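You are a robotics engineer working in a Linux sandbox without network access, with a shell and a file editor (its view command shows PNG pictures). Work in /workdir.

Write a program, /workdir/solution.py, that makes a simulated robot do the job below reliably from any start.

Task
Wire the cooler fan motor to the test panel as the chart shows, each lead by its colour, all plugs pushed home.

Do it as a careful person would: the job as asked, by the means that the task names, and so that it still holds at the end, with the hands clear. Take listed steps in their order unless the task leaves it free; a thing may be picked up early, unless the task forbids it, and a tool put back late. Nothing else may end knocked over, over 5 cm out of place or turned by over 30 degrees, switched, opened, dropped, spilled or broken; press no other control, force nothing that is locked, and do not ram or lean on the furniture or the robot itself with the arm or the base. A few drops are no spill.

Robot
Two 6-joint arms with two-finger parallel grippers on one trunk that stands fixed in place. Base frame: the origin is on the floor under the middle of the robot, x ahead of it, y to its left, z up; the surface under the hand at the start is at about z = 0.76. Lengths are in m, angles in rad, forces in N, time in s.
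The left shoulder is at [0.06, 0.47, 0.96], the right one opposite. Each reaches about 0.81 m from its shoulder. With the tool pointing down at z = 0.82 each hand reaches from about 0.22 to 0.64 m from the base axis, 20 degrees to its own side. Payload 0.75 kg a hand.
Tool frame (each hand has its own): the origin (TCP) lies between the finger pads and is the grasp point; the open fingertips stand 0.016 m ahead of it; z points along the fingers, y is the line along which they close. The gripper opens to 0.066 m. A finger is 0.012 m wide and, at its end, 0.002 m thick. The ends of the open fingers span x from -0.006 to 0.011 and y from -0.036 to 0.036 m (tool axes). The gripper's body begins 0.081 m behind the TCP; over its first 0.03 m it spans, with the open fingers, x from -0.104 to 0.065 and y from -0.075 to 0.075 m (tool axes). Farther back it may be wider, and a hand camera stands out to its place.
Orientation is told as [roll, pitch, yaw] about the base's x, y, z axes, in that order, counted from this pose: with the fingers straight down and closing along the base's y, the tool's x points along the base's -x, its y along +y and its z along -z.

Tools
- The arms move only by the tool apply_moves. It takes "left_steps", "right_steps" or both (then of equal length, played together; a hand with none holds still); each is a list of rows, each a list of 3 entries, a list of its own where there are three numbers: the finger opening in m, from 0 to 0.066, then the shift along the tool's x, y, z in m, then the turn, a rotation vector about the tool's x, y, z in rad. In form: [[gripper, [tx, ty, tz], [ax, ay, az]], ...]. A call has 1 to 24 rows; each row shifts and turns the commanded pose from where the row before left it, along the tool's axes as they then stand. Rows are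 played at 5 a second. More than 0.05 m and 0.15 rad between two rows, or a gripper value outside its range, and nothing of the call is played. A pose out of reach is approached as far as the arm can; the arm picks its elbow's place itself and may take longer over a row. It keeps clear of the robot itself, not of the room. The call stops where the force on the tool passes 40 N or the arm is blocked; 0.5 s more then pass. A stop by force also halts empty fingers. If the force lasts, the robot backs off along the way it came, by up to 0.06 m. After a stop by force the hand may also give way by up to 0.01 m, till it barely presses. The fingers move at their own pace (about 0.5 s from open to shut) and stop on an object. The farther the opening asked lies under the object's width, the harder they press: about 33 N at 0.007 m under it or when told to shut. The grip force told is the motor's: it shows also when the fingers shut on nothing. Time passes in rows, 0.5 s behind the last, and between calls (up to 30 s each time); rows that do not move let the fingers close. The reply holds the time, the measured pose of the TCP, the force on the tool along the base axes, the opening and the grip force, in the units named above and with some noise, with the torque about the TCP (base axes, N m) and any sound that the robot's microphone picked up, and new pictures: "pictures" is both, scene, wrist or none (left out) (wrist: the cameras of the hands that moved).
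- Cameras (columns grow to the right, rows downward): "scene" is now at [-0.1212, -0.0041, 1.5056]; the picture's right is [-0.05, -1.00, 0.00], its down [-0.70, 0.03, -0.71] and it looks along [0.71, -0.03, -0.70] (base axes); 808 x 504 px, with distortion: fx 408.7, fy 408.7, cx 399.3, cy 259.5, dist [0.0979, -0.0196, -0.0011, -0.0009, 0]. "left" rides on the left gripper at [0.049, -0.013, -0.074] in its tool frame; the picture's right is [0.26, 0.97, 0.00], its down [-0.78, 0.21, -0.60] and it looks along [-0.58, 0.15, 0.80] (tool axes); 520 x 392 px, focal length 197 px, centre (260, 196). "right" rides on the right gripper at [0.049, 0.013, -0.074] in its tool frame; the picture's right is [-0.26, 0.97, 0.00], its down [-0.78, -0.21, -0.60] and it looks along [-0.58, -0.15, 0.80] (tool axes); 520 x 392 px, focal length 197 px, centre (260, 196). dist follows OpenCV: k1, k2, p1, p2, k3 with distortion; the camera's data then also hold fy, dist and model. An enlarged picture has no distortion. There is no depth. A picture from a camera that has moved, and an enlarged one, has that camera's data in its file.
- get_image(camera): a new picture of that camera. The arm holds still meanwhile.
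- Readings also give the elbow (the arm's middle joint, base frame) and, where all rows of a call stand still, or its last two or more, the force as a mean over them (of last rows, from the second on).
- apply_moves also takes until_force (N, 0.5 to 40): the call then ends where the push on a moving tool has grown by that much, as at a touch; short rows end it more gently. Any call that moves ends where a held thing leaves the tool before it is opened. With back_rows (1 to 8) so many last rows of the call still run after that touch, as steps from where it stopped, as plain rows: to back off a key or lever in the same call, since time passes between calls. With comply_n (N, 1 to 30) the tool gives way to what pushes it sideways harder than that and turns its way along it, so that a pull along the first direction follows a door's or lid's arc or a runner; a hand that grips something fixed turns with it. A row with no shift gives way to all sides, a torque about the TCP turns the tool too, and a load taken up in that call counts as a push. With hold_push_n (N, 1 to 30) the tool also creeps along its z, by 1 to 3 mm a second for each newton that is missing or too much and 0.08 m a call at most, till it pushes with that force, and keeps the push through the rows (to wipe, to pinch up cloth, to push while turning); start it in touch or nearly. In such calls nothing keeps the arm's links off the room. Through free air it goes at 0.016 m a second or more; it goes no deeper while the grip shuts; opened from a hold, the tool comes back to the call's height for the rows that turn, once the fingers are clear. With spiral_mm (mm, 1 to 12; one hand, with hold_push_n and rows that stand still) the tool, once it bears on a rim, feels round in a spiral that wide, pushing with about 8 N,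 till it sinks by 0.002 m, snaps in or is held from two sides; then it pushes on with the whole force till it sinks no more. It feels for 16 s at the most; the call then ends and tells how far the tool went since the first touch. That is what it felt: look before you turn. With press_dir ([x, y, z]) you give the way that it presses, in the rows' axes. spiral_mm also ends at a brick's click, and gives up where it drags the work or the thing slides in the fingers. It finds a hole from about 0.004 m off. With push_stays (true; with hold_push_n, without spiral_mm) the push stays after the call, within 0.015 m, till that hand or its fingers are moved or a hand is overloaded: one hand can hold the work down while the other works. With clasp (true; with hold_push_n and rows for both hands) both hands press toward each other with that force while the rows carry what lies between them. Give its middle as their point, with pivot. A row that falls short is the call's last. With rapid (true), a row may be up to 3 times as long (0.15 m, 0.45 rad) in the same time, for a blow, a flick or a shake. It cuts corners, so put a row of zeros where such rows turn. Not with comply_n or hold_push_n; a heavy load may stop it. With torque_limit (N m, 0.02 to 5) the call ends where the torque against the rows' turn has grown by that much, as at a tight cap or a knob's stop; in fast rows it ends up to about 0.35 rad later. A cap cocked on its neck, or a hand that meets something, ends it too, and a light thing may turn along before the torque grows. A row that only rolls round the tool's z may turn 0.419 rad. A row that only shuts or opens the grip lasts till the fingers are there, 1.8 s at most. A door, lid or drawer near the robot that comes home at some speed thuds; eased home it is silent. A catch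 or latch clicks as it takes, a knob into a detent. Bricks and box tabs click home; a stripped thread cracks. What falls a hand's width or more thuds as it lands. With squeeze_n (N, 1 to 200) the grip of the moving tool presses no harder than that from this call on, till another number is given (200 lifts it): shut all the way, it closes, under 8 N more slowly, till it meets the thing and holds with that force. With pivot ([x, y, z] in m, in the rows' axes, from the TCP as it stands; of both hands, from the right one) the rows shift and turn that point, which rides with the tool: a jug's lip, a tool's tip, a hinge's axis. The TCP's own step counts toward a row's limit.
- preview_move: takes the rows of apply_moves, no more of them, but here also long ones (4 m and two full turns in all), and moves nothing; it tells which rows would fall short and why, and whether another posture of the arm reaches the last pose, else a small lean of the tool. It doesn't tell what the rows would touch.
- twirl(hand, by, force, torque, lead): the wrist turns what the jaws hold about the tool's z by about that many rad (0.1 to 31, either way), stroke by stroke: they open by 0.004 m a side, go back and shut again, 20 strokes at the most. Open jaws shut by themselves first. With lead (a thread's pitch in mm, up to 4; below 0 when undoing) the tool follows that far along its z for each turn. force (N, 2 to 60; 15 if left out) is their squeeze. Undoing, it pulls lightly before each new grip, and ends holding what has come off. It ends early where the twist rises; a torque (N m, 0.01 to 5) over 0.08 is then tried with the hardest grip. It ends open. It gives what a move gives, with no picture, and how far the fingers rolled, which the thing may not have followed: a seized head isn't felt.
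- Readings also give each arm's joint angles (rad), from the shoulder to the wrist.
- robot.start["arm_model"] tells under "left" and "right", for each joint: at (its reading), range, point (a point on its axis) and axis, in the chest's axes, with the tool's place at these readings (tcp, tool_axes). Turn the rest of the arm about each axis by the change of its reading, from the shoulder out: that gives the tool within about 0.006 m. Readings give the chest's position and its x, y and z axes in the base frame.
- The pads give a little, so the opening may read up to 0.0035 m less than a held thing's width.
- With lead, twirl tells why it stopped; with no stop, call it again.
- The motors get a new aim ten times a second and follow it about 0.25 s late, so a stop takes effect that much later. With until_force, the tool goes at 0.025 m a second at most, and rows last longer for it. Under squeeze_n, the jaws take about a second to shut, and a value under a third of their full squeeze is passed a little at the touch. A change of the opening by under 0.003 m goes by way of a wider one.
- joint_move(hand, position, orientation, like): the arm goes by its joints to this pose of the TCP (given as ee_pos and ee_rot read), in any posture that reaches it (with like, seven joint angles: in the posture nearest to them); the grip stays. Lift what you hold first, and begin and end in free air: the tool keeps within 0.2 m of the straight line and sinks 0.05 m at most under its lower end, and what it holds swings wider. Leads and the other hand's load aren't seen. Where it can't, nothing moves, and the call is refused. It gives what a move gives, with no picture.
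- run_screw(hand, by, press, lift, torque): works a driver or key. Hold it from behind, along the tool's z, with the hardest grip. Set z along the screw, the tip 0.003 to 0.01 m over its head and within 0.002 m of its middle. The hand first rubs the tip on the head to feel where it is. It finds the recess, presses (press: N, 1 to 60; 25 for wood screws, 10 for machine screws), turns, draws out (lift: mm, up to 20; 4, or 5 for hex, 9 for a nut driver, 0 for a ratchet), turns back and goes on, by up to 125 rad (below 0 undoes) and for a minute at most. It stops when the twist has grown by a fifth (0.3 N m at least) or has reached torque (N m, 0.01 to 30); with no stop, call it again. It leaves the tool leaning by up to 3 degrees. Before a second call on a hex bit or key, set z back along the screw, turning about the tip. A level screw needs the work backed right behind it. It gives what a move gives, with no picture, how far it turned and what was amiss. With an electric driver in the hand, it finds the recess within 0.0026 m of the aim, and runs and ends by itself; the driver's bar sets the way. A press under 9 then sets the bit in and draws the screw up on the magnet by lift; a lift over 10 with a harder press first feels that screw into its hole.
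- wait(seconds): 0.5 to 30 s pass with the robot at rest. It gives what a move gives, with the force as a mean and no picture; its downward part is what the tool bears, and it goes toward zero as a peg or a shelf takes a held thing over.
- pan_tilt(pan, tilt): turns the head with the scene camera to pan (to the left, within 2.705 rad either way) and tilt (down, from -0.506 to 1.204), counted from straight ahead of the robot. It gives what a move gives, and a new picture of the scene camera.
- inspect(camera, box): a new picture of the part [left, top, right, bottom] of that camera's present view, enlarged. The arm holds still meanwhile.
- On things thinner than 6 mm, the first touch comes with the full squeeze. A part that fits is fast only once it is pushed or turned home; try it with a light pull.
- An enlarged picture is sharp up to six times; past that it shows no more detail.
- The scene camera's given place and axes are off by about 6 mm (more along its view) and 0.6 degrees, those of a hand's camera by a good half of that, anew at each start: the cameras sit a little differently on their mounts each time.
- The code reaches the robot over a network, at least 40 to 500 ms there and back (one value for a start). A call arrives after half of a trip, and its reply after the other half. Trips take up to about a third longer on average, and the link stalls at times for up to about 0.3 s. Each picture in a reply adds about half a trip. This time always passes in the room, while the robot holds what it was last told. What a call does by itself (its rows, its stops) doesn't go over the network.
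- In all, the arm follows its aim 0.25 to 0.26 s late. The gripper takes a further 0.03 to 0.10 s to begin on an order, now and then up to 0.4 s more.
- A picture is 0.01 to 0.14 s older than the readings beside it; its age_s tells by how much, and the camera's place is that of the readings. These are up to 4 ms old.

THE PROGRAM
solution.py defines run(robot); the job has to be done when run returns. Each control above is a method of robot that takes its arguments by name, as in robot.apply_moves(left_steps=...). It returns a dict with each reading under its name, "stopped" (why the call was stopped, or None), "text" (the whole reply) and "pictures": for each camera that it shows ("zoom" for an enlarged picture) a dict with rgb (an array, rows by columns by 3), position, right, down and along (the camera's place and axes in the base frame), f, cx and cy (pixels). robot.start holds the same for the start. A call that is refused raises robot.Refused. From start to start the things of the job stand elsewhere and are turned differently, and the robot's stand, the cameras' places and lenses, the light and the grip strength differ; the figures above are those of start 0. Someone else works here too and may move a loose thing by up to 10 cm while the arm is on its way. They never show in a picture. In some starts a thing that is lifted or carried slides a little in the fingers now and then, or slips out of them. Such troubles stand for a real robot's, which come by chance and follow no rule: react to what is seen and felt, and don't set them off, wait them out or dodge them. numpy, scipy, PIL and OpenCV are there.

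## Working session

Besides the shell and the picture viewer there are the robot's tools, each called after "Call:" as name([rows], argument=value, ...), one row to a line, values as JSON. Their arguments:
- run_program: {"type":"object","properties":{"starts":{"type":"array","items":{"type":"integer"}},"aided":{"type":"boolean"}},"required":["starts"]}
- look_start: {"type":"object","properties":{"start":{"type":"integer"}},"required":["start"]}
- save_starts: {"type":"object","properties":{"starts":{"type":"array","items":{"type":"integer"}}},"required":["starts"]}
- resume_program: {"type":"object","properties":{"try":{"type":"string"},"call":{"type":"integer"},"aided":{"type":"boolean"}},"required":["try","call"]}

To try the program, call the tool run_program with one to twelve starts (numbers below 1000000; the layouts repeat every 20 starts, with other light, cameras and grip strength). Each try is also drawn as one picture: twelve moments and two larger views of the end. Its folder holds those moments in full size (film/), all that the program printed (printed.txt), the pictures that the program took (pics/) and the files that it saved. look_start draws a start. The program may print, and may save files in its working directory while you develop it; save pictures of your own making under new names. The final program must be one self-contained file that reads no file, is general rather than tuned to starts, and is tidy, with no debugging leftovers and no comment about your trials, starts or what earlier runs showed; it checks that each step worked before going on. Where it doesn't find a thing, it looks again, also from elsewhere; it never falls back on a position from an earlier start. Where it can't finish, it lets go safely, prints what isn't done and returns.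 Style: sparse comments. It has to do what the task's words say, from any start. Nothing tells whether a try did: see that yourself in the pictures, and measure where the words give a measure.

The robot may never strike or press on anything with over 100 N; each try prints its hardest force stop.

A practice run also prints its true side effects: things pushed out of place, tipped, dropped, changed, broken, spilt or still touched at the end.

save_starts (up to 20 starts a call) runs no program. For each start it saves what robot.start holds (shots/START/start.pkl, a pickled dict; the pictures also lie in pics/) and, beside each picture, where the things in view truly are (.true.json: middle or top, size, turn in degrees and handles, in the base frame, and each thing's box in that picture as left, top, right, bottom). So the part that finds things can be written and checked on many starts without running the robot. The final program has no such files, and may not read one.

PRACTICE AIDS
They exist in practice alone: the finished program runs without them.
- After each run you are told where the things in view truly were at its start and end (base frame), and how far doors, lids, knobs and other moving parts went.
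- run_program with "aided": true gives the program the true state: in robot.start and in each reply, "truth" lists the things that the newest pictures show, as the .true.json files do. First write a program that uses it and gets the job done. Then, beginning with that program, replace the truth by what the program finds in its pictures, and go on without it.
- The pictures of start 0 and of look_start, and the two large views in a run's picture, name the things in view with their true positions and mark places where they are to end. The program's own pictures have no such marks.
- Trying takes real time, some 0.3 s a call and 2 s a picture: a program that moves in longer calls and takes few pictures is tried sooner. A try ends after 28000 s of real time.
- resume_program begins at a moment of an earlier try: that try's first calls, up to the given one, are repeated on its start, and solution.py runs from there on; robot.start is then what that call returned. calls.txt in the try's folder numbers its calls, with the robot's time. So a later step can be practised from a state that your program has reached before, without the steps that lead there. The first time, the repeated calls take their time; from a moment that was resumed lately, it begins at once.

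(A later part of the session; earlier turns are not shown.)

```bash
cd /workdir; ls; wc -l src/*.py dev/tail.py; cat dev/build.sh; cat src/a_base.py
```

```text
__pycache__
dev
pics
runs
shots
solution.py
src
src_014
src_015
start0
tools_view.py
tools_view2.py
  351 src/a_base.py
  310 src/b_vision.py
  280 src/c_motion.py
  302 src/d_plan.py
  396 src/e_job.py
   93 dev/tail.py
 1732 total
#!/bin/sh
cd /workdir
if [ "$1" = final ]; then cat src/[a-e]_*.py > solution.py; else cat src/[a-e]_*.py dev/tail.py > solution.py; fi
python3 -m py_compile solution.py && wc -l solution.py
"""Wires the cooler fan motor to the test panel with four banana leads."""
from collections import namedtuple
from itertools import combinations, product

import cv2
import numpy as np
from scipy.spatial.transform import Rotation

# Leads in working order: the two sockets of each, and its length between the plugs.
CHART = {'yellow': ('RUN', 'OUT'), 'blue': ('START', '2.5 uF'), 'black': ('N', 'COM'), 'red': ('IN', 'L')}
LENGTH = {'yellow': 0.47, 'blue': 0.39, 'red': 0.29, 'black': 0.32}
ROWS = {'panel': (('N', '4 uF', '2.5 uF', 'OUT', 'IN', 'L'), 0.042), 'motor': (('RUN', 'START', 'COM'), 0.040)}
OWNER = {name: unit for unit, (names, _) in ROWS.items() for name in names}
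COLOUR = {name: colour for colour, names in CHART.items() for name in names}

TABLE, SOCKET_Z, DISC = 0.76, 0.802, 0.0075
# A plug, measured from the middle of its body.
RADIUS, HALF, TIP, BOOT = 0.00585, 0.0148, 0.0293, 0.024
HANDS = ('left', 'right')
SIDE = {'left': 1, 'right': -1}
EYE = {hand: np.array([0.049, -0.013 * SIDE[hand], -0.074]) for hand in HANDS}
UP = np.array([0.0, 0.0, 1.0])
DOWNWARD = np.diag([-1.0, 1.0, -1.0])

Plug = namedtuple('Plug', 'centre axis score')


class Setback(Exception):
    """A step did not work; the job goes on from a new look."""


def norm(v):
    return np.linalg.norm(v, axis=-1)


def unit(v):
    return v / np.maximum(norm(v), 1e-12)[..., None]


def ramp(v, low, high):
    return np.clip((v - low) / (high - low), 0, 1)


def spin(vector):
    vector = np.asarray(vector, float)
    return Rotation.from_rotvec(vector.reshape(-1, 3)).as_matrix().reshape(vector.shape + (3,))


def unspin(matrix):
    return Rotation.from_matrix(matrix.reshape(-1, 3, 3)).as_rotvec().reshape(matrix.shape[:-1])


def flip(matrix):
    return np.swapaxes(matrix, -1, -2)


def apply(matrix, v):
    return (matrix @ np.asarray(v)[..., None])[..., 0]


def heading(yaw):
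    return np.stack([np.cos(yaw), np.sin(yaw), np.zeros_like(yaw)], -1)


def bearing(v):
    return np.arctan2(v[..., 1], v[..., 0])


def stance(yaw, tilt, roll=0.0):
    """Tool axes with the fingers leaning by tilt toward yaw, then rolled about that heading."""
    return (spin(np.multiply.outer(yaw, UP)) @ spin(np.multiply.outer(roll, [1.0, 0, 0]))
            @ spin(np.multiply.outer(tilt, [0, -1.0, 0])) @ DOWNWARD)


def between(a, b):
    """The least rotation that takes direction a to direction b."""
    across = np.cross(a, b)
    return spin(unit(across) * np.arctan2(norm(across), np.sum(a * b, -1))[..., None])


class Arm:
    """Kinematics of one arm; every method takes batches."""
    JOINTS = [0, 1, 3, 4, 5, 6]

    def __init__(self, start, hand):
        model = start['arm_model'][hand]
        chest = np.array(start['chest position'])
        self.at, self.range, self.point, self.axis = (
            np.array(model[key], float)[self.JOINTS] for key in ('at', 'range', 'point', 'axis'))
        self.point += chest
        self.axis = unit(self.axis)
        self.tcp = np.array(model['tcp']) + chest
        self.axes = Rotation.from_matrix(np.array(model['tool_axes']).T).as_matrix()
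        self.shoulder, elbow, wrist = self.point[[1, 2, 4]]
        upper, fore = elbow - self.shoulder, wrist - elbow
        self.upper, self.fore, self.hand = norm(upper), norm(fore), norm(self.tcp - wrist)
        self.azimuth = bearing(wrist - self.shoulder)
        self.slopes = [np.arctan2(v[2], v @ heading(self.azimuth)) for v in (upper, fore)]

    def forward(self, q):
        """TCP, tool axes, and each joint's point and axis."""
        turns = spin(self.axis * (q - self.at)[..., None])
        rot, shift = np.broadcast_to(np.eye(3), q.shape[:-1] + (3, 3)), 0.0
        points, axes = [], []
        for j in range(6):
            points.append(rot @ self.point[j] + shift)
            axes.append(rot @ self.axis[j])
            rot = rot @ turns[..., j, :, :]
            shift = points[-1] - rot @ self.point[j]
        return rot @ self.tcp + shift, rot @ self.axes, np.stack(points, -2), np.stack(axes, -2)

    def pose(self, q):
        return self.forward(q)[:2]

    def jacobian(self, q):
        p, _, points, axes = self.forward(q)
        return flip(np.concatenate([np.cross(axes, p[..., None, :] - points), axes], -1))

    def inverse(self, p, rot, branch=1):
        """Joint angles with the wrist bent to the side given by branch (1 or -1)."""
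        v = p - self.hand * rot[..., 2] - self.shoulder
        far, rise = norm(v), np.arctan2(v[..., 2], norm(v[..., :2]))
        a, b = self.upper, self.fore
        upper = rise + np.arccos(np.clip((a * a + far ** 2 - b * b) / (2 * a * far), -1, 1)) - self.slopes[0]
        fore = rise - np.arccos(np.clip((b * b + far ** 2 - a * a) / (2 * b * far), -1, 1)) - self.slopes[1]
        q = np.zeros(v.shape[:-1] + (6,))
        q[..., :3] = self.at[:3] + np.stack([self.axis[0, 2] * (bearing(v) - self.azimuth), -upper, upper - fore], -1)
        _, straight, _, axes = self.forward(q)
        basis = np.stack([axes[..., 3, :], axes[..., 4, :], np.cross(axes[..., 3, :], axes[..., 4, :])], -1)
        m = flip(basis) @ rot @ flip(straight) @ basis
        q[..., 3] = np.arctan2(branch * m[..., 1, 0], -branch * m[..., 2, 0])
        q[..., 4] = branch * np.arctan2(np.hypot(m[..., 1, 0], m[..., 2, 0]), m[..., 0, 0])
        q[..., 5] = np.arctan2(branch * m[..., 0, 1], branch * m[..., 0, 2])
        return q

    def nearest(self, p, rot, like):
        options = np.array([self.inverse(p, rot, branch) for branch in (1, -1)])
        options[..., [3, 5]] += 2 * np.pi * np.round((like - options)[..., [3, 5]] / (2 * np.pi))
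        return np.where((norm(options[0] - like) <= norm(options[1] - like))[..., None], options[0], options[1])

    def through(self, points, q):
        """Keeps the wrist angles of q and solves the first three joints for these TCP points."""
        q = q.copy()
        for _ in range(7):
            jac = self.jacobian(q)[..., :3, :3]
            step = apply(flip(jac) @ np.linalg.inv(jac @ flip(jac) + 1e-4 * np.eye(3)), points - self.pose(q)[0])
            q[..., :3] += np.clip(step, -0.4, 0.4)
        return q

    def bend(self, q):
        return q[..., 2] - self.at[2] + self.slopes[0] - self.slopes[1]

    def slack(self, q):
        """How far, in rad, the joints are from their stops and the elbow from straight."""
        stops = np.minimum(q - self.range[:, 0], self.range[:, 1] - q).min(-1)
        return np.minimum(stops, self.bend(q) - 0.3)

    def loads(self, q):
        """Relative gravity torques at the joints."""
        p, _, points, axes = self.forward(q)
        masses = np.stack([points[..., 2, :], points[..., 4, :], (p + points[..., 4, :]) / 2], -2)
        weights = np.array([[0, 0, 0], [0.8, 0.6, 0.9], [0, 1.2, 1.8], [0, 0, 8], [0, 0, 8], [0, 0, 0]])
        levers = weights @ masses - weights.sum(1)[:, None] * points
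        return np.sum(axes * np.cross(levers, -UP), -1)


class View:
    """A picture with its camera; hand and q tell the arm that it rides on."""

    def __init__(self, picture, hand=None, q=None, opening=0.0):
        self.hand, self.q, self.opening, self.tool = hand, q, opening, None
        self.image = picture['rgb'].astype(np.float32)
        self.f, self.middle = picture['f'], np.array([picture['cx'], picture['cy']])
        axes = Rotation.from_matrix(np.array([picture[key] for key in ('right', 'down', 'along')])).as_matrix()
        self.told = self.place, self.axes = np.array(picture['position'], float), axes
        self.masks = {}

    def project(self, points, pose=None):
        place, axes = pose or (self.place, self.axes)
        v = (points - place[..., None, :] if pose else points - place) @ flip(axes)
        return self.middle + self.f * v[..., :2] / np.maximum(v[..., 2:], 1e-3)

    def at_height(self, pixels, z):
        rays = np.concatenate([(pixels - self.middle) / self.f, np.ones(pixels.shape[:-1] + (1,))], -1) @ self.axes
        return self.place + rays * (z - self.place[2]) / np.minimum(rays[..., 2:], -1e-3)

    def shows(self, pixels, border=0):
        return np.all((pixels >= border) & (pixels <= np.array(self.image.shape[1::-1]) - 1 - border), -1)

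    def scale(self, point):
        """Pixels per metre at a point."""
        return self.f / max((point - self.place) @ self.axes[2], 0.01)

    def behind_fingers(self, points, margin=0.0, flare=0.2):
        if self.hand is None:
            return np.zeros(points.shape[:-1], bool)
        p, rot = self.tool
        eye, local = (self.place - p) @ rot, (points - p) @ rot
        share = np.linspace(0.04, 0.105, 27) / norm(local - eye)[..., None]
        x, y, z = np.moveaxis(eye + np.minimum(share, 1)[..., None] * (local - eye)[..., None, :], -1, 0)
        return np.any((np.abs(y) > max(self.opening / 2, RADIUS + 0.0001) - margin) & (z < 0.017 + margin)
                      & (np.abs(x - 0.002) < 0.007 + margin + flare * (0.016 - z)), -1)

    def mask(self, colour):
        if colour not in self.masks:
            self.masks[colour] = likeness(cv2.GaussianBlur(self.image, (0, 0), 0.7), colour)
        return self.masks[colour]


class World:
    """Kalman filter over the errors of the cameras and arms and the poses of motor and panel."""
    WANDER = np.array([0.002, 0.002, 0.002, 0.004, 0.004, 0.004])

    def __init__(self, arms):
        self.arms = arms
        spreads = {'scene': [0.006] * 3 + [0.011] * 3, 'panel': [0.1, 0.1, 0.3], 'motor': [0.1, 0.1, 0.3]}
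        for hand in HANDS:
            spreads[hand, 'offset'] = [0.015] * 3 + [0.035] * 3
            spreads[hand, 'flex'] = [1e-6] + [0.008] * 4 + [1e-6]
            spreads[hand, 'wander'] = self.WANDER
            spreads[hand, 'mount'] = [0.0035] * 3 + [0.005] * 3
        ends = np.cumsum([len(s) for s in spreads.values()])
        self.part = {key: slice(end - len(s), end) for (key, s), end in zip(spreads.items(), ends)}
        self.cov = np.diag(np.concatenate(list(spreads.values())) ** 2)
        self.x = np.zeros(len(self.cov))
        self.last = {hand: arm.at for hand, arm in arms.items()}

    def memory(self, hand, q):
        return np.exp(-norm(q - self.last[hand]) / 0.4)

    def error(self, hand, q, x=None):
        """True joint angles less the readings q."""
        x = self.x if x is None else x
        offset, flex, wander = (x[..., self.part[hand, key]] for key in ('offset', 'flex', 'wander'))
        return offset + flex * self.arms[hand].loads(q) + wander * self.memory(hand, q)[..., None]

    def tool(self, hand, q, x=None):
        return self.arms[hand].pose(q + self.error(hand, q, x))

    def camera(self, view, x):
        place, axes = view.told
        if view.hand is None:
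            shift = x[..., self.part['scene']]
            return place + shift[..., :3], axes @ flip(spin(shift[..., 3:]))
        mount = x[..., self.part[view.hand, 'mount']]
        p0, rot0 = self.arms[view.hand].pose(view.q)
        p, rot = self.tool(view.hand, view.q, x)
        return p + apply(rot, (place - p0) @ rot0 + mount[..., :3]), axes @ rot0 @ flip(rot @ spin(mount[..., 3:]))

    def settle(self, view):
        view.place, view.axes = self.camera(view, self.x)
        if view.hand:
            view.tool = self.tool(view.hand, view.q)
        return view

    def frame(self, name):
        """Middle of the socket row, the direction into its face, and the direction to the left."""
        x, y, yaw = self.x[self.part[OWNER.get(name, name)]]
        return np.array([x, y, SOCKET_Z]), heading(yaw), heading(yaw + np.pi / 2)

    def socket(self, name, x=None):
        pose = (self.x if x is None else x)[..., self.part[OWNER[name]]]
        names, pitch = ROWS[OWNER[name]]
        along = pitch * ((len(names) - 1) / 2 - names.index(name))
        return pose * [1, 1, 0] + SOCKET_Z * UP + along * heading(pose[..., 2] + np.pi / 2)

    def loosen(self, name, spread):
        part = self.part[name]
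        self.cov[part, part] += np.diag(np.square(spread))

    def reset(self, name, pose):
        part = self.part[name]
        self.x[part] = pose
        self.cov[part], self.cov[:, part] = 0, 0
        self.loosen(name, [0.012, 0.012, 0.05])

    def arrive(self, hand, q):
        """What the arm's model misses at one posture fades as the arm moves on."""
        keep, part = self.memory(hand, q), self.part[hand, 'wander']
        self.x[part] *= keep
        self.cov[part] *= keep
        self.cov[:, part] *= keep
        self.loosen((hand, 'wander'), self.WANDER * np.sqrt(1 - keep ** 2))
        self.last[hand] = q

    def pixels(self, view, names):
        def predict(x):
            points = np.stack([self.socket(name, x) for name in names], -2)
            return view.project(points, self.camera(view, x)).reshape(len(x), -1)
        return predict

    @staticmethod
    def linearise(predict, x):
        values = predict(np.vstack([x, x + 1e-6 * np.eye(len(x))]))
        return values[0], (values[1:] - values[0]).T / 1e-6

    def update(self, predict, seen, noise):
        x = self.x
        for _ in range(4):
            value, jac = self.linearise(predict, x)
            gain = self.cov @ jac.T @ np.linalg.inv(jac @ self.cov @ jac.T + noise ** 2 * np.eye(len(value)))
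            x = self.x + gain @ (seen - value + jac @ (x - self.x))
        self.x, self.cov = x, self.cov - gain @ jac @ self.cov
        self.cov = (self.cov + self.cov.T) / 2

    def learn(self, view, found, noise=0.0002):
        """Takes in sockets seen at these pixels."""
        if found:
            names = list(found)
            noise = max(0.3, noise * view.scale(self.socket(names[0])))
            self.update(self.pixels(view, names), np.ravel([found[name] for name in names]), noise)
            self.settle(view)

    def learn_mount(self, view, point, pixel):
        """Takes in a point of the hand, given in tool axes, seen at this pixel."""
        def predict(x):
            p, rot = self.tool(view.hand, view.q, x)
            return view.project((p + rot @ point)[:, None], self.camera(view, x))[:, 0]
        self.update(predict, pixel, 0.8)

    def match(self, view, blobs, names):
        """The largest consistent pairing of dark discs with these sockets."""
        if not len(blobs) or not names:
            return {}
        mean, jac = self.linearise(self.pixels(view, names), self.x)
        scales = np.array([view.scale(self.socket(name)) for name in names])
        cov = jac @ self.cov @ jac.T + np.diag(np.repeat(np.maximum(0.6, 0.0005 * scales), 2) ** 2)
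        sized = np.abs(np.log(blobs[:, 2] / (2 * DISC * scales[:, None]))) < 0.33
        rows = np.arange(2 * len(names)).reshape(-1, 2)

        def distances(mean, cov):
            gaps = blobs[:, :2] - mean.reshape(-1, 1, 2)
            inverse = np.linalg.inv(cov[rows[:, :, None], rows[:, None, :]])
            return np.where(sized, np.sum(gaps @ inverse * gaps, -1), np.inf)

        best, best_score = {}, 0
        for i, j in np.argwhere(distances(mean, cov) < 16):
            m, c, pairs, score = mean, cov, {}, 0
            while True:
                score += 1 - distances(m, c)[i, j] / 40
                pairs[i] = j
                gain = c[:, rows[i]] @ np.linalg.inv(c[np.ix_(rows[i], rows[i])])
                m, c = m + gain @ (blobs[j, :2] - m[rows[i]]), c - gain @ c[rows[i]] + 1e-6 * np.eye(len(c))
                rest = distances(m, c)
                rest[list(pairs)] = rest[:, list(pairs.values())] = np.inf
                i, j = np.unravel_index(rest.argmin(), rest.shape)
                if rest[i, j] > 16:
                    break
            if score > best_score:
                best, best_score = pairs, score
        return {names[i]: blobs[j, :2] for i, j in best.items()}
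```

```bash
cd /workdir; cat src/b_vision.py src/c_motion.py
```

```text
def sample(image, pixels):
    flat = np.asarray(pixels, np.float32).reshape(-1, pixels.shape[-2], 2)
    values = cv2.remap(image, flat[..., 0], flat[..., 1], cv2.INTER_LINEAR, borderMode=cv2.BORDER_REPLICATE)
    return values.reshape(pixels.shape[:-1] + image.shape[2:])


def likeness(image, colour):
    """How much each pixel looks like a lead of this colour, from 0 to 1."""
    r, g, b = np.moveaxis(image, -1, 0)
    top = image.max(-1) + 8
    if colour == 'red':
        return ramp((r - 2 * g + b) / (r + g + b + 20), 0.17, 0.33) * ramp((r - b) / top, 0.15, 0.3)
    if colour == 'yellow':
        return ramp((np.minimum(r, g) - b) / top, 0.26, 0.44) * ramp(g / (r + 1), 0.58, 0.7)
    if colour == 'blue':
        return ramp((b - r) / top, 0.15, 0.4)
    tint = (r - b) / (r + b + 25)
    if colour in ('grey', 'dark'):
        return ramp(np.abs(tint), 0.24, 0.12) * (ramp(top, 235, 105) if colour == 'grey' else ramp(top, 140, 65))
    r0, _, b0 = np.moveaxis(cv2.medianBlur(image.astype(np.uint8), 91).astype(np.float32), -1, 0)
    usual, shade = (r0 - b0) / (r0 + b0 + 25), r / (r0 + 1)
    dark = ramp(shade, 0.7, 0.45) * ramp(tint - usual / 2, 0.12, 0.04)
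    shiny = ramp(shade, 1.3, 0.9) * ramp(tint - usual / 2, 0.03, -0.04) * ramp(usual, 0.1, 0.2)
    return np.maximum(dark, shiny) * ramp(tint, -0.25, -0.15)


def dark_discs(view):
    """Dark ellipses on a light ground, as rows of column, row and long diameter."""
    grey = cv2.GaussianBlur(view.image.mean(2), (0, 0), 0.6)
    ground = cv2.morphologyEx(grey, cv2.MORPH_CLOSE, np.ones((41, 41), np.uint8))
    found = []
    for level in (0.7, 0.55, 0.82, 0.9):
        dark = ((grey < level * ground) & (ground > 90)).astype(np.uint8)
        for outline in cv2.findContours(dark, cv2.RETR_CCOMP, cv2.CHAIN_APPROX_NONE)[0]:
            area = -cv2.contourArea(outline, True)
            if not 10 <= len(outline) <= 300 or area < 8:
                continue
            centre, sizes, _ = cv2.fitEllipse(outline)
            solid = cv2.contourArea(cv2.convexHull(outline)) < 1.12 * area + 2
            if solid and min(sizes) > 1 and abs(4 * area / (np.pi * sizes[0] * sizes[1]) - 1) < 0.08:
                if all(np.hypot(centre[0] - u, centre[1] - v) > 3 for u, v, _ in found):
                    found.append((*centre, max(sizes) + 1))
    return np.array(found).reshape(-1, 3)


def find_row(view, blobs, name, free):
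    """Searches the whole picture for a unit's row of free sockets; gives its pose and their pixels."""
    names, pitch = ROWS[name]
    points = view.at_height(blobs[:, :2], SOCKET_Z)
    keep = [i for i, p in enumerate(points)
            if norm(p[:2]) < 1 and abs(np.log(blobs[i, 2] / (2 * DISC * view.scale(p)))) < 0.2]
    blobs, points = blobs[keep], points[keep]
    along = np.array([pitch * ((len(names) - 1) / 2 - names.index(socket)) for socket in free])
    best, best_score = (None, {}), 0
    for a, b, (i, j) in product(points, points, combinations(range(len(free)), 2)):
        step = (a - b) / (along[i] - along[j])
        if abs(norm(step) - 1) < 0.045 and step[1] > 0.6:
            middle = a - along[i] * step
            gaps = norm(middle + along[:, None, None] * step - points)
            score = np.sum(ramp(gaps.min(1), 0.003, 0)) - 5 * abs(norm(step) - 1)
            if score > best_score:
                found = {socket: blobs[gap.argmin(), :2] for socket, gap in zip(free, gaps) if gap.min() < 0.003}
                best, best_score = (np.array([*middle[:2], bearing(step) - np.pi / 2]), found), score
    return best


def edges(view, mask, pixels, normals, reach, width):
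    """Along each outward normal: the offset in pixels at which the mask falls off, and how clearly."""
    n, w = int(np.ceil(reach)), max(2, int(round(width)))
    offsets = np.arange(-n - w, n + w) + 0.5
    line = pixels[:, None] + offsets[:, None] * normals[:, None]
    sums = np.pad(np.cumsum(sample(mask, line), 1), ((0, 0), (1, 0)))
    steps = (2 * sums[:, w:-w] - sums[:, :-2 * w] - sums[:, 2 * w:]) / w
    best = np.argmax(steps - 0.2 * np.abs(np.arange(-n, n + 1)) / n, 1)
    strength = steps[np.arange(len(best)), best] * view.shows(pixels, 3)
    span = 3 if w > 2 else 2
    near = best[:, None] - n + np.arange(-span, span + 0.1, 0.5)
    colours = sample(view.image, pixels[:, None] + near[..., None] * normals[:, None])
    change = colours[:, :1] - colours[:, -1:]
    inside = np.clip(np.sum((colours - colours[:, -1:]) * change, -1) / (np.sum(change ** 2, -1) + 1), 0, 1)
    return best - n - span - 0.25 + 0.5 * inside.sum(1), strength


def fit_disc(view, centre, left, reach):
    """Fits the rim of a partly hidden socket near centre; gives its middle and the share of rim seen."""
    scale = view.scale(centre)
    grey = cv2.GaussianBlur(view.image.min(2), (0, 0), 0.7)
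    plane = np.array([left, UP])
    angles = np.linspace(0, 2 * np.pi, 40, endpoint=False)
    ring = np.stack([np.cos(angles), np.sin(angles)], -1) @ plane
    grid = np.arange(-reach, reach + 1e-6, 0.0005)
    places = centre + np.array(list(product(grid, grid))) @ plane
    light = np.percentile(sample(grey, view.project(places[::7, None] + 1.4 * DISC * ring)), 95)
    dark = ramp(grey, 0.85 * light, 0.45 * light).astype(np.float32)
    inner, deep, outer = (sample(dark, view.project(places[:, None] + k * DISC * ring)) for k in (0.87, 0.7, 1.14))
    centre = places[np.mean(np.maximum(np.minimum(inner, deep) - outer, 0), 1).argmax()]
    for search in (0.0012, 0.0008, 0.0006):
        pixels = view.project(centre + DISC * ring)
        tangents = np.roll(pixels, -1, 0) - np.roll(pixels, 1, 0)
        normals = unit(tangents[:, ::-1] * [1, -1])
        normals *= np.sign(np.sum(normals * (pixels - view.project(centre)), -1))[:, None]
        offsets, strength = edges(view, dark, pixels, normals, max(2, search * scale), 0.0006 * scale)
        weights = (strength > 0.4) / (1 + (offsets / max(1, search * scale / 2)) ** 2)
        jac = normals @ (view.project(centre + 1e-5 * plane) - view.project(centre)).T / 1e-5
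        centre = centre + np.linalg.solve(jac.T * weights @ jac + 1e6 * np.eye(2), jac.T * weights @ offsets) @ plane
    return centre, np.mean((strength > 0.4) & (np.abs(offsets) < max(1, 0.0004 * scale)))


def outline(view, centre, axis):
    """Points on a plug's silhouette, and for each a second point that gives the contour's direction."""
    eye = view.place - centre
    ahead = eye @ axis
    toward = unit(eye - ahead * axis)
    across = np.cross(axis, toward)
    graze = np.arccos(min(0.9, RADIUS / (eye @ toward)))
    stations = []
    for sign in (1, -1):
        stations += [(s, RADIUS, sign * graze, 1e-4, 0, 0) for s in np.linspace(-0.013, 0.0135, 14)]
        stations += [(-HALF - k * (BOOT - HALF), 0.004 - 0.0014 * k, sign * graze, 1e-4, 1.65e-5, 0)
                     for k in np.linspace(0.3, 0.9, 5)]
        hidden_end = sign * ahead < HALF
        arc = np.linspace(-0.9, 0.9, 15) * graze if hidden_end else np.pi + np.linspace(-0.9, 0.9, 15) * (np.pi - graze)
        stations += [(sign * HALF, RADIUS - 0.0003, angle, 0, 0, 0.02) for angle in arc]
    stations = np.array(stations)

    def place(s, r, angle):
        return centre + s[:, None] * axis + r[:, None] * (np.cos(angle)[:, None] * toward + np.sin(angle)[:, None] * across)

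    points, beside = place(*stations[:, :3].T), place(*(stations[:, :3] + stations[:, 3:]).T)
    circle = np.linspace(0, 2 * np.pi, 16)
    pixels, clear = view.project(points), np.ones(len(points), bool)
    for rings, own in (([(-HALF, RADIUS), (HALF, RADIUS)], stations[:, 1] > 0.005),
                       ([(-HALF, 0.0042), (-BOOT, 0.003), (-0.034, 0.003)], stations[:, 1] < 0.005),
                       ([(HALF, 0.002), (TIP, 0.002)], np.full(len(points), ahead < HALF))):
        hull = cv2.convexHull(view.project(np.vstack([place(s + 0 * circle, r + 0 * circle, circle)
                                                      for s, r in rings])).astype(np.float32))
        clear &= own | np.array([cv2.pointPolygonTest(hull, (float(u), float(v)), True) < -1 for u, v in pixels])
    inward = centre + np.clip(stations[:, :1], -BOOT, HALF) * np.where(stations[:, 5:] > 0, 0.5, 1) * axis
    return points[clear], beside[clear], inward[clear]


def fit_plug(view, colour, start, frame, spread):
    """Fits a plug's silhouette. spread holds how far it may lie from start: along the three rows of
    frame (the first is its axis), and in turn toward the other two."""
    centre, axis = start.centre, start.axis
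    scale = view.scale(centre)
    prior = np.diag(1 / np.square(spread))
    state = np.zeros(5)
    for search in (0.005, 0.004, 0.003, 0.002, 0.0012, 0.0008, 0.0008):
        points, beside, inward = outline(view, centre, axis)
        seen = ~view.behind_fingers(points, flare=0 if colour in ('grey', 'dark') else 0.2)
        points, beside, inward = points[seen], beside[seen], inward[seen]
        if len(points) < 8:
            return Plug(centre, axis, 0.0)
        pixels = view.project(points)
        normals = unit((view.project(beside) - pixels)[:, ::-1] * [1, -1])
        normals *= np.sign(np.sum(normals * (pixels - view.project(inward)), -1))[:, None]
        offsets, strength = edges(view, view.mask(colour), pixels, normals, max(2, search * scale), 0.0008 * scale)
        lever = ((points - centre) @ axis)[:, None]
        moves = [np.broadcast_to(row, points.shape) for row in frame] + [lever * row for row in frame[1:]]
        jac = np.stack([np.sum((view.project(points + 1e-5 * m) - pixels) * normals, -1) for m in moves], -1) / 1e-5
        noise, step = max(0.6, 0.25 * search * scale), np.zeros(5)
        for k in range(3):
            weights = ramp(strength, 0.2, 0.5) / (noise ** 2 * (1 + 3 * (k == 0)) + (offsets - jac @ step) ** 2)
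            step = np.linalg.solve(jac.T * weights @ jac + prior, jac.T * weights @ offsets - prior @ state)
        state += step
        centre, axis = start.centre + state[:3] @ frame, unit(start.axis + state[3:] @ frame[1:])
    return Plug(centre, axis, np.mean((strength > 0.3) & (np.abs(offsets - jac @ step) < max(1, 0.0004 * scale))))


def level_frame(axis):
    left = unit(np.cross(UP, axis))
    return np.array([axis, left, np.cross(axis, left)])


def patch(s, t):
    return np.array(list(product(s, t)), float) * 0.001


# Where a lying plug shows its colour and where it does not, in its own axes.
STENCIL = [(patch(np.arange(-12, 13, 4), (-4, -2, 0, 2, 4)), 1.0), (patch((-28, -25, -22, -19), (0,)), 0.3),
           (patch(np.arange(-12, 13, 4), (-10.5, 10.5)), -0.7), (patch((22, 25), (-4, 0, 4)), -0.6),
           (patch((-27, -24), (-7, 7)), -0.3)]


def lying_plugs(view, colour, low, high):
    """Plugs of this colour that lie on the table between the corners low and high, the clearest first."""
    z = TABLE + RADIUS
    xs, ys = (np.arange(a - 0.03, b + 0.03, 0.001) for a, b in zip(low[:2], high[:2]))
    grid = np.stack(np.meshgrid(xs, ys, z), -1)[:, :, 0]
    pixels = view.project(grid)
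    top = sample(view.mask(colour), pixels) * view.shows(pixels).astype(np.float32)
    thick, wide = cv2.blur(top, (9, 9)), cv2.blur(top, (41, 41))
    likely = (thick > 0.55) & (wide < 0.6) & np.all((grid[..., :2] > low[:2]) & (grid[..., :2] < high[:2]), -1)
    likely = likely[::2, ::2]
    likely[likely] = ~view.behind_fingers(grid[::2, ::2][likely], 0.003)
    cells = np.argwhere(likely)[:20000, ::-1] * 2.0
    if not len(cells):
        return []
    yaws = np.radians(np.arange(0, 360, 10))
    offsets = np.vstack([points for points, _ in STENCIL]) * 1000
    weights = np.concatenate([np.full(len(points), weight / len(points)) for points, weight in STENCIL])
    scores = np.array([sample(top, cells[:, None] + offsets @ spin(yaw * UP)[:2, :2].T) @ weights for yaw in yaws])
    plugs = []
    for _ in range(8):
        k, i = np.unravel_index(scores.argmax(), scores.shape)
        if scores[k, i] < 0.62:
            break
        guess = Plug(grid[int(cells[i, 1]), int(cells[i, 0])], heading(yaws[k]), scores[k, i])
        gaps = (cells - cells[i]) @ level_frame(guess.axis)[:2, :2].T
        scores[:, (np.abs(gaps[:, 0]) < 24) & (np.abs(gaps[:, 1]) < 8)] = 0
        plug = fit_plug(view, colour, guess, level_frame(guess.axis), [0.004, 0.004, 1e-5, 0.15, 0.01])
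        if plug.score > 0.4:
            plugs.append(plug._replace(score=(plug.score + guess.score / 1.3) / 2))
    return sorted(plugs, key=lambda plug: -plug.score)


def propped(view, colour, plug):
    """Fits a lying plug again, allowing for a stiff wire that holds its tail off the table."""
    fits, ray = [], plug.centre - view.place
    for dip in (0, 0.14, 0.28, 0.42, -0.14):
        axis = np.cos(dip) * unit(plug.axis * [1, 1, 0]) - np.sin(dip) * UP
        height = TABLE + max(RADIUS * np.cos(dip) + HALF * abs(np.sin(dip)), 0.002 + TIP * np.sin(dip))
        start = Plug(view.place + ray * (height - view.place[2]) / ray[2], axis, 0)
        fits.append(fit_plug(view, colour, start, level_frame(axis), [0.004, 0.004, 0.001, 0.15, 0.06 if dip else 0.02]))
    best = max(fits, key=lambda fit: fit.score - 0.25 * abs(fit.axis[2]))
    return best if best.score > plug.score + 0.06 else plug


def held_plug(view, colour, guess):
    """Finds the plug between the fingers; guess and result are in tool axes."""
    p, rot = view.tool
    looks = ('grey', 'dark') if colour == 'black' else (colour,)
    frame = np.array([guess.axis, [0, 1, 0], np.cross(guess.axis, [0, 1, 0])]) @ rot.T
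    start = Plug(p + rot @ guess.centre, frame[0], 0)
    same = [fit_plug(view, look, start, frame, [0.003, 0.001, 0.002, 0.02, 0.025]) for look in looks]
    fits = [(fit.score + 0.08, fit) for fit in same]
    for slide, pitch, look in product((0, -0.005, 0.005, -0.011, 0.011), (0, -0.2, 0.2, -0.45, 0.45), looks):
        if max(fit.score for _, fit in fits) > 0.85:
            break
        axis = rot @ spin([0, pitch, 0]) @ guess.axis
        frame = np.array([axis, rot[:, 1], np.cross(axis, rot[:, 1])])
        start = Plug(p + rot @ guess.centre + slide * axis, axis, 0)
        fit = fit_plug(view, look, start, frame, [0.006, 0.001, 0.002, 0.02, 0.15])
        fits.append((fit.score - 0.1 * abs(pitch) - 3 * abs(slide), fit))
    best = max(fits, key=lambda pair: pair[0])[1]
    return Plug((best.centre - p) @ rot, best.axis @ rot, best.score)


def fingertip(views, side):
    """The corner of an open finger in tool axes, its pixel, and how clearly the views show it."""
    corner = np.array([0.0084, side * 0.0334, 0.016])
    p, rot = views[0].tool
    pixel, *ends = views[0].project(p + (corner + np.array([[0, 0, 0], [-5, 0, 0], [1, 2.3 * side, -5]]) / 1000) @ rot.T)
    ways = unit(ends - pixel)
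    grid = pixel + np.array(list(product(np.arange(-25, 25.1, 0.5), repeat=2)))
    total = 0
    for view, (way, other) in product(views, (ways, ways[::-1])):
        bright, out = np.log(view.image.max(2) + 20), 1.2 * unit(way * (way @ other) - other)
< truncated lines 262-316 >
...+ y), z, r) for y, z, r in
            ((0.001, 0.009, 0.007), (0.005, -0.014, 0.011), (0.018, -0.05, 0.021)) for s in (1, -1)]
    rows += [(x, y, -0.097, 0.017) for x in (-0.02, 0.012) for y in (-0.06, -0.02, 0.02, 0.06)]
    rows += [(-0.093, y, z, 0.013) for y in (-0.011, 0.011) for z in (-0.092, -0.114)]
    rows += [(-0.06, 0, -0.108, 0.025), (0.054, 0, -0.082, 0.012), (0, 0, -0.125, 0.036), (0, 0, -0.165, 0.033),
             (0, 0, -0.2, 0.038)]
    return np.array(rows)


def box_distance(points, low, high):
    gaps = np.maximum(np.subtract(low, points), np.subtract(points, high))
    return norm(np.maximum(gaps, 0)) + np.minimum(gaps.max(-1), 0)


def post_distance(points, centre, radius, top):
    gaps = np.stack([norm(points[..., :2] - centre) - radius, points[..., 2] - top], -1)
    return norm(np.maximum(gaps, 0)) + np.minimum(gaps.max(-1), 0)


def penalty(value, enough, weight=1.0):
    return weight * (np.maximum(enough - value, 0) / enough) ** 2


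class Rig:
    """Moves the arms clear of the things on the table, and takes pictures."""
    FRICTION = np.array([0.003, 0.010, 0.007, 0.003, 0.005, 0.004])
    STIFFNESS = np.array([65.0, 280, 280, 80, 150, 10])

    def __init__(self, robot):
        self.robot, self.state = robot, robot.start
        self.arms = {hand: Arm(robot.start, hand) for hand in HANDS}
        self.world = World(self.arms)
        self.lag = {hand: np.zeros(6) for hand in HANDS}
        self.opening = {hand: 0.066 for hand in HANDS}
        self.held = {hand: None for hand in HANDS}
        self.seated, self.heard = set(), []
        self.located, self.scene, self.views, self.table = False, None, [], None

    def joints(self, hand):
        arm, q = self.arms[hand], np.array(self.state[hand + '_joint angles'])[Arm.JOINTS]
        p, rot = arm.pose(q)
        read = Rotation.from_euler('xyz', self.state[hand + '_ee_rot']).as_matrix() @ DOWNWARD
        miss = np.r_[self.state[hand + '_ee_pos'] - p, unspin(read @ rot.T)]
        jac, weights = arm.jacobian(q), np.array([25.0] * 3 + [1.0] * 3)
        return q + np.linalg.solve(jac.T * weights @ jac + 0.1 * np.eye(6), jac.T * weights @ miss)

    def tool(self, hand):
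        return self.world.tool(hand, self.joints(hand))

    def width(self, hand):
        return self.state[hand + '_gripper_width']

    def solve(self, hand, p, rot):
        """The readings at which the tool truly stands at this pose."""
        q = self.arms[hand].inverse(p, rot)
        return q - self.world.error(hand, q)

    def body(self, hand, q, opening, held=None):
        p, rot, points, _ = self.arms[hand].forward(q)
        spheres = hand_spheres(opening)
        spheres[19, 1] = EYE[hand][1]
        if held:
            spheres = np.vstack([[[*(held.centre + s * held.axis), RADIUS] for s in (TIP - RADIUS, -HALF)], spheres])
        forearm = points[..., 4:5, :] + np.array([[0.2], [0.4], [0.6]]) * (points[..., 2:3, :] - points[..., 4:5, :])
        centres = np.concatenate([p[..., None, :] + spheres[:, :3] @ flip(rot), forearm], -2)
        return centres, np.r_[spheres[:, 3], [0.038] * 3]

    def distance(self, points, plugs=()):
        """From these points to the panel with its chart, the motor, and the plugs in the named sockets."""
        if not self.located:
            return points[..., 2] - 1.0
        found = []
        for name in ROWS:
            origin, inward, left = self.world.frame(name)
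            local = (points - origin * [1, 1, 0]) @ np.array([inward, left, UP]).T
            if name == 'panel':
                found.append(box_distance(local, [0, -0.135, 0], [0.125, 0.135, 0.834]))
                local[..., 0] -= 0.17 * (local[..., 2] - 0.834)
                found.append(box_distance(local, [0.04, -0.135, 0], [0.06, 0.135, 1.02]))
                found.append(box_distance(local, [0.04, -0.135, 0], [0.125, 0.135, 0.845]))
                found.append(box_distance(local, [0.04, -0.09, 0], [0.11, 0.09, 0.96]))
            else:
                found.append(box_distance(local, [0, -0.064, 0], [0.027, 0.064, 0.83]))
                found.append(box_distance(local, [0, -0.056, 0], [0.13, 0.056, 0.772]))
                found += [post_distance(local, [0.075, 0], r, top) for r, top in ((0.048, 0.888), (0.016, 0.9), (0.005, 0.926))]
        for name in plugs:
            inward, v = self.world.frame(name)[1], points - self.world.socket(name)
            found.append(norm(v - np.clip(v @ inward, -0.08, 0)[..., None] * inward) - RADIUS)
        return np.min(found, 0)

    def clearance(self, hand, q, opening, held=None, close=False, skip=None):
        """Least distance of the arm from everything, for the readings q; close is for work with the fingertips."""
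        centres, radii = self.body(hand, q + self.world.error(hand, q), opening, held)
        fingers = 6 if held else 4
        gaps = self.distance(centres, self.seated - {skip}) - radii
        gaps[..., :fingers] += 0.014 * close
        return np.minimum(gaps.min(-1), (centres[..., 2] - radii - TABLE)[..., fingers:].min(-1))

    def leeway(self, hand, q, opening):
        """How much nearer the robot would let the hand come to its own platform."""
        centres, radii = self.body(hand, q, opening)
        return (box_distance(centres, [-1, -1, 0], [0.153, 1, 0.815]) - radii).min(-1) - 0.032

    def strain(self, hand, q, opening, **options):
        """The cost of working in a posture; infinite where it cannot be taken."""
        slack, leeway = self.arms[hand].slack(q), self.leeway(hand, q, opening)
        clear = self.clearance(hand, q, opening, **options)
        cost = (penalty(clear, 0.022, 5) + penalty(leeway, 0.02, 3) + penalty(slack, 0.3, 1.5)
                + penalty(np.abs(q[..., 4]), 0.4, 3))
        return np.where((slack > 0.05) & (leeway > 0.001) & (clear > 0.006), cost, np.inf)

    def rows(self, hand, path, pace):
        """Eased rows along a joint path, each leading by what the joints' friction holds back.
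        At pace 0 they fill one call."""
        arm, start = self.arms[hand], self.joints(hand)
        p, rot = arm.pose(path)
        efforts = np.max([norm(np.diff(p, axis=0)) / 0.046, norm(unspin(flip(rot[:-1]) @ rot[1:])) / 0.14,
                          np.abs(np.diff(path, axis=0)).max(1) / 0.17], 0)
        marks = np.r_[0, np.cumsum(efforts + 1e-9)]
        count = int(1.5 * marks[-1] / pace) + 2 if pace else 24
        while True:
            t = np.arange(1, count + 1) / count
            aims = np.array([np.interp(marks[-1] * t * t * (3 - 2 * t), marks, column) for column in path.T]).T
            commands, lag = [start + self.lag[hand]], self.lag[hand]
            for aim, step in zip(aims, np.diff(np.vstack([start, aims]), axis=0)):
                lag = lag + (self.FRICTION * np.sign(step) - lag) * np.minimum(1, np.abs(step) / 0.001)
                commands.append(aim + lag)
            p, rot = arm.pose(np.array(commands))
            shifts, turns = apply(flip(rot[:-1]), np.diff(p, axis=0)), unspin(flip(rot[:-1]) @ rot[1:])
            if norm(shifts).max() < 0.0495 and norm(turns).max() < 0.148:
                return [[self.opening[hand], s.tolist(), a.tolist()] for s, a in zip(shifts, turns)], commands[-1], lag
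            count += 1

    def send(self, hand, rows, **options):
        try:
            self.state = self.robot.apply_moves(**{hand + '_steps': rows}, **options)
        except self.robot.Refused as refusal:
            raise Setback(f'a move was refused: {refusal}')
        self.heard += [sound for sound in ('snap', 'pop') if sound in str(self.state.get('heard'))]
        if self.held[hand] and self.width(hand) < 0.005:
            self.held[hand] = None
            raise Setback('the plug slipped out of the fingers')
        return self.state

    def follow(self, hand, path, pace=1.0, **options):
        """Plays a joint path; tells whether a touch that was asked for ended it."""
        start = self.joints(hand)
        path = np.vstack([start, path])
        rows, command, lag = self.rows(hand, path, pace)
        if len(rows) > 24:
            fine = np.linspace(0, len(path) - 1, 2 * len(path) - 1)
            path = np.array([np.interp(fine, np.arange(len(path)), column) for column in path.T]).T
            half = len(path) // 2
            return self.follow(hand, path[1:half + 1], pace, **options) or self.follow(hand, path[half + 1:], pace, **options)
        reply = self.send(hand, rows, **options)
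        end = self.joints(hand)
        if reply['stopped'] and 'until_force' in options:
            self.lag[hand] = lag
            return True
        astray = norm(self.arms[hand].pose(end)[0] - self.arms[hand].pose(path[-1])[0]) > 0.03
        if reply['stopped'] or astray:
            self.lag[hand] = np.zeros(6)
            raise Setback(f'the {hand} arm did not get through')
        tracked = np.clip(command - end, -1.6 * self.FRICTION, 1.6 * self.FRICTION)
        self.lag[hand] = np.where(np.abs(end - start) > 2.5 * self.FRICTION, lag, tracked)
        return False

    def line(self, hand, p, rot=None, pace=0.6, **options):
        """Takes the tool straight to a true pose."""
        q = self.joints(hand)
        p0, rot0 = self.world.tool(hand, q)
        turn = np.zeros(3) if rot is None else unspin(rot @ rot0.T)
        path, true = [], q + self.world.error(hand, q)
        for t in np.linspace(0.125, 1, 8):
            true = self.arms[hand].nearest(p0 + t * (p - p0), spin(t * turn) @ rot0, true)
            q = true - self.world.error(hand, q)
            q = true - self.world.error(hand, q)
            path.append(q)
        if self.arms[hand].slack(np.array(path)).min() < min(0, self.arms[hand].slack(self.joints(hand)) - 0.02):
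            raise Setback(f'the {hand} arm cannot reach there')
        return self.follow(hand, path, pace, **options)

    def glide(self, hand, goal, pace):
        """Takes the TCP straight to where it stands at the readings goal, while the wrist turns evenly."""
        arm, start, t = self.arms[hand], self.joints(hand), np.linspace(0, 1, 13)[1:, None]
        p0, p1 = arm.pose(np.array([start, goal]))[0]
        self.follow(hand, arm.through(p0 + t * (p1 - p0), start + t * (goal - start)), pace)

    def shift_aim(self, hand, change):
        """Moves the joints' aim by a small step, whether or not the joints can follow."""
        aim = self.joints(hand) + self.lag[hand]
        (p0, p1), (rot0, rot1) = self.arms[hand].pose(np.array([aim, aim + change]))
        row = [self.opening[hand], (rot0.T @ (p1 - p0) / 2).tolist(), (unspin(rot0.T @ rot1) / 2).tolist()]
        reply = self.send(hand, [row, row])
        self.lag[hand] = (aim + change - self.joints(hand)) * (not reply['stopped'])
        return reply

    def travel(self, hand, goal, pace=1.0, opening=None, anchor=None, berth=0.04):
        """Takes the arm to the readings goal along the best of many arcs; anchor is where a held lead ends."""
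        arm, start, held = self.arms[hand], self.joints(hand), self.held[hand]
        if opening is not None:
            self.opening[hand] = opening
        width = max(self.opening[hand], self.width(hand))
        p0, p1 = arm.pose(np.array([start, goal]))[0]
        t = np.linspace(0, 1, 25)[:, None]
        blend = np.hstack([(1 - t) ** 3, 3 * t * (1 - t) ** 2, 3 * t * t * (1 - t), t ** 3])

        def shortfall(gaps):
            ends = np.minimum(gaps[:, :1] + 0.3 * t.T, gaps[:, -1:] + 0.3 * (1 - t.T))
            return np.maximum(np.minimum(berth, ends) - gaps, 0).max(1)

        def best(lifts, backs, outs, timings):
            points, shares = [], []
            for lift, back, out, timing in product(lifts, backs, outs, timings):
                offset = np.array([-back, SIDE[hand] * out, lift])
                controls = np.array([p0, p0 + 0.15 * (p1 - p0) + offset, p1 - 0.15 * (p1 - p0) + offset, p1])
                if lift:
                    controls[1:3, 2] = np.maximum(controls[1:3, 2], max(p0[2], p1[2]))
                points.append(blend @ controls)
                shares.append(t ** timing if timing >= 1 else 1 - (1 - t) ** (1 / timing))
            points, guess = np.array(points), start + t * (goal - start) + 0 * np.array(shares)
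            guess[..., 3:] = (start + np.array(shares) * (goal - start))[..., 3:]
            paths = arm.through(points, guess)
            clear, leeway = self.clearance(hand, paths, width, held), self.leeway(hand, paths, width)
            short = shortfall(clear)
            if held:
                short += 0.5 * shortfall(self.distance(points * [1, 1, 0] + (TABLE + 0.02) * UP))
            if anchor is not None:
                far = norm(points - anchor)
                short += 0.3 * (far.max(1) - far[:, [0, -1]].max(1))
            faults = (np.maximum(np.minimum(0.01, leeway[:, [0, -1]].min(1) - 0.001) - leeway.min(1), 0)
                      + norm(arm.pose(paths)[0] - points).max(1) + 0.1 * np.maximum(-arm.slack(paths).min(1), 0))
            cost = (norm(np.diff(points, axis=1)).sum(1) + 0.1 * norm(np.diff(paths, axis=1)).sum(1) + 20 * short
                    + 600 * short ** 2 + 100 * faults)
            return paths[cost.argmin()], (short + faults)[cost.argmin()]

        path, fault = best((0, 0.04), (0, 0.05), (0,), (1,))
        if fault > 0.004:
            path, fault = best((0, 0.05, 0.12, 0.22), (0, 0.07, 0.16), (0, 0.1, 0.22), (0.4, 1, 2.5))
        self.follow(hand, path[1:], pace)

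    def grip(self, hand, opening):
        self.opening[hand] = opening
        if opening > 0:
            self.held[hand] = None
        self.send(hand, [[opening, [0, 0, 0], [0, 0, 0]]])

    def rest(self, hand):
        return self.solve(hand, np.array([0.29, 0.44 * SIDE[hand], 1.1]), DOWNWARD)

    def park(self, hand):
        if norm(self.joints(hand) - self.rest(hand)) > 0.15:
            self.travel(hand, self.rest(hand))

    def glance(self, hand):
        q = self.joints(hand)
        self.world.arrive(hand, q)
        return self.world.settle(View(self.robot.get_image(camera=hand)['pictures'][hand], hand, q, self.width(hand)))

    def zoom(self, hand, point, power):
        """An enlarged picture from a hand's camera, centred near a point."""
        q, first = self.joints(hand), self.robot.start['pictures'][hand]
        self.world.arrive(hand, q)
        p, rot = self.world.tool(hand, q)
        p0, rot0 = self.arms[hand].pose(self.arms[hand].at)
        place = p0 + rot0 @ ((point - p) @ rot - self.world.x[self.world.part[hand, 'mount']][:3])
        box = zoom_box(View(first).project(place), first, power)
        return self.world.settle(View(self.robot.inspect(camera=hand, box=box)['pictures']['zoom'], hand, q, self.width(hand)))


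def zoom_box(pixel, picture, power):
    size = np.array(picture['rgb'].shape[1::-1])
    half = size / (2 * power)
    middle = np.clip(pixel, half, size - half)
    return [int(round(v)) for v in (*(middle - half), *(middle + half))]
```

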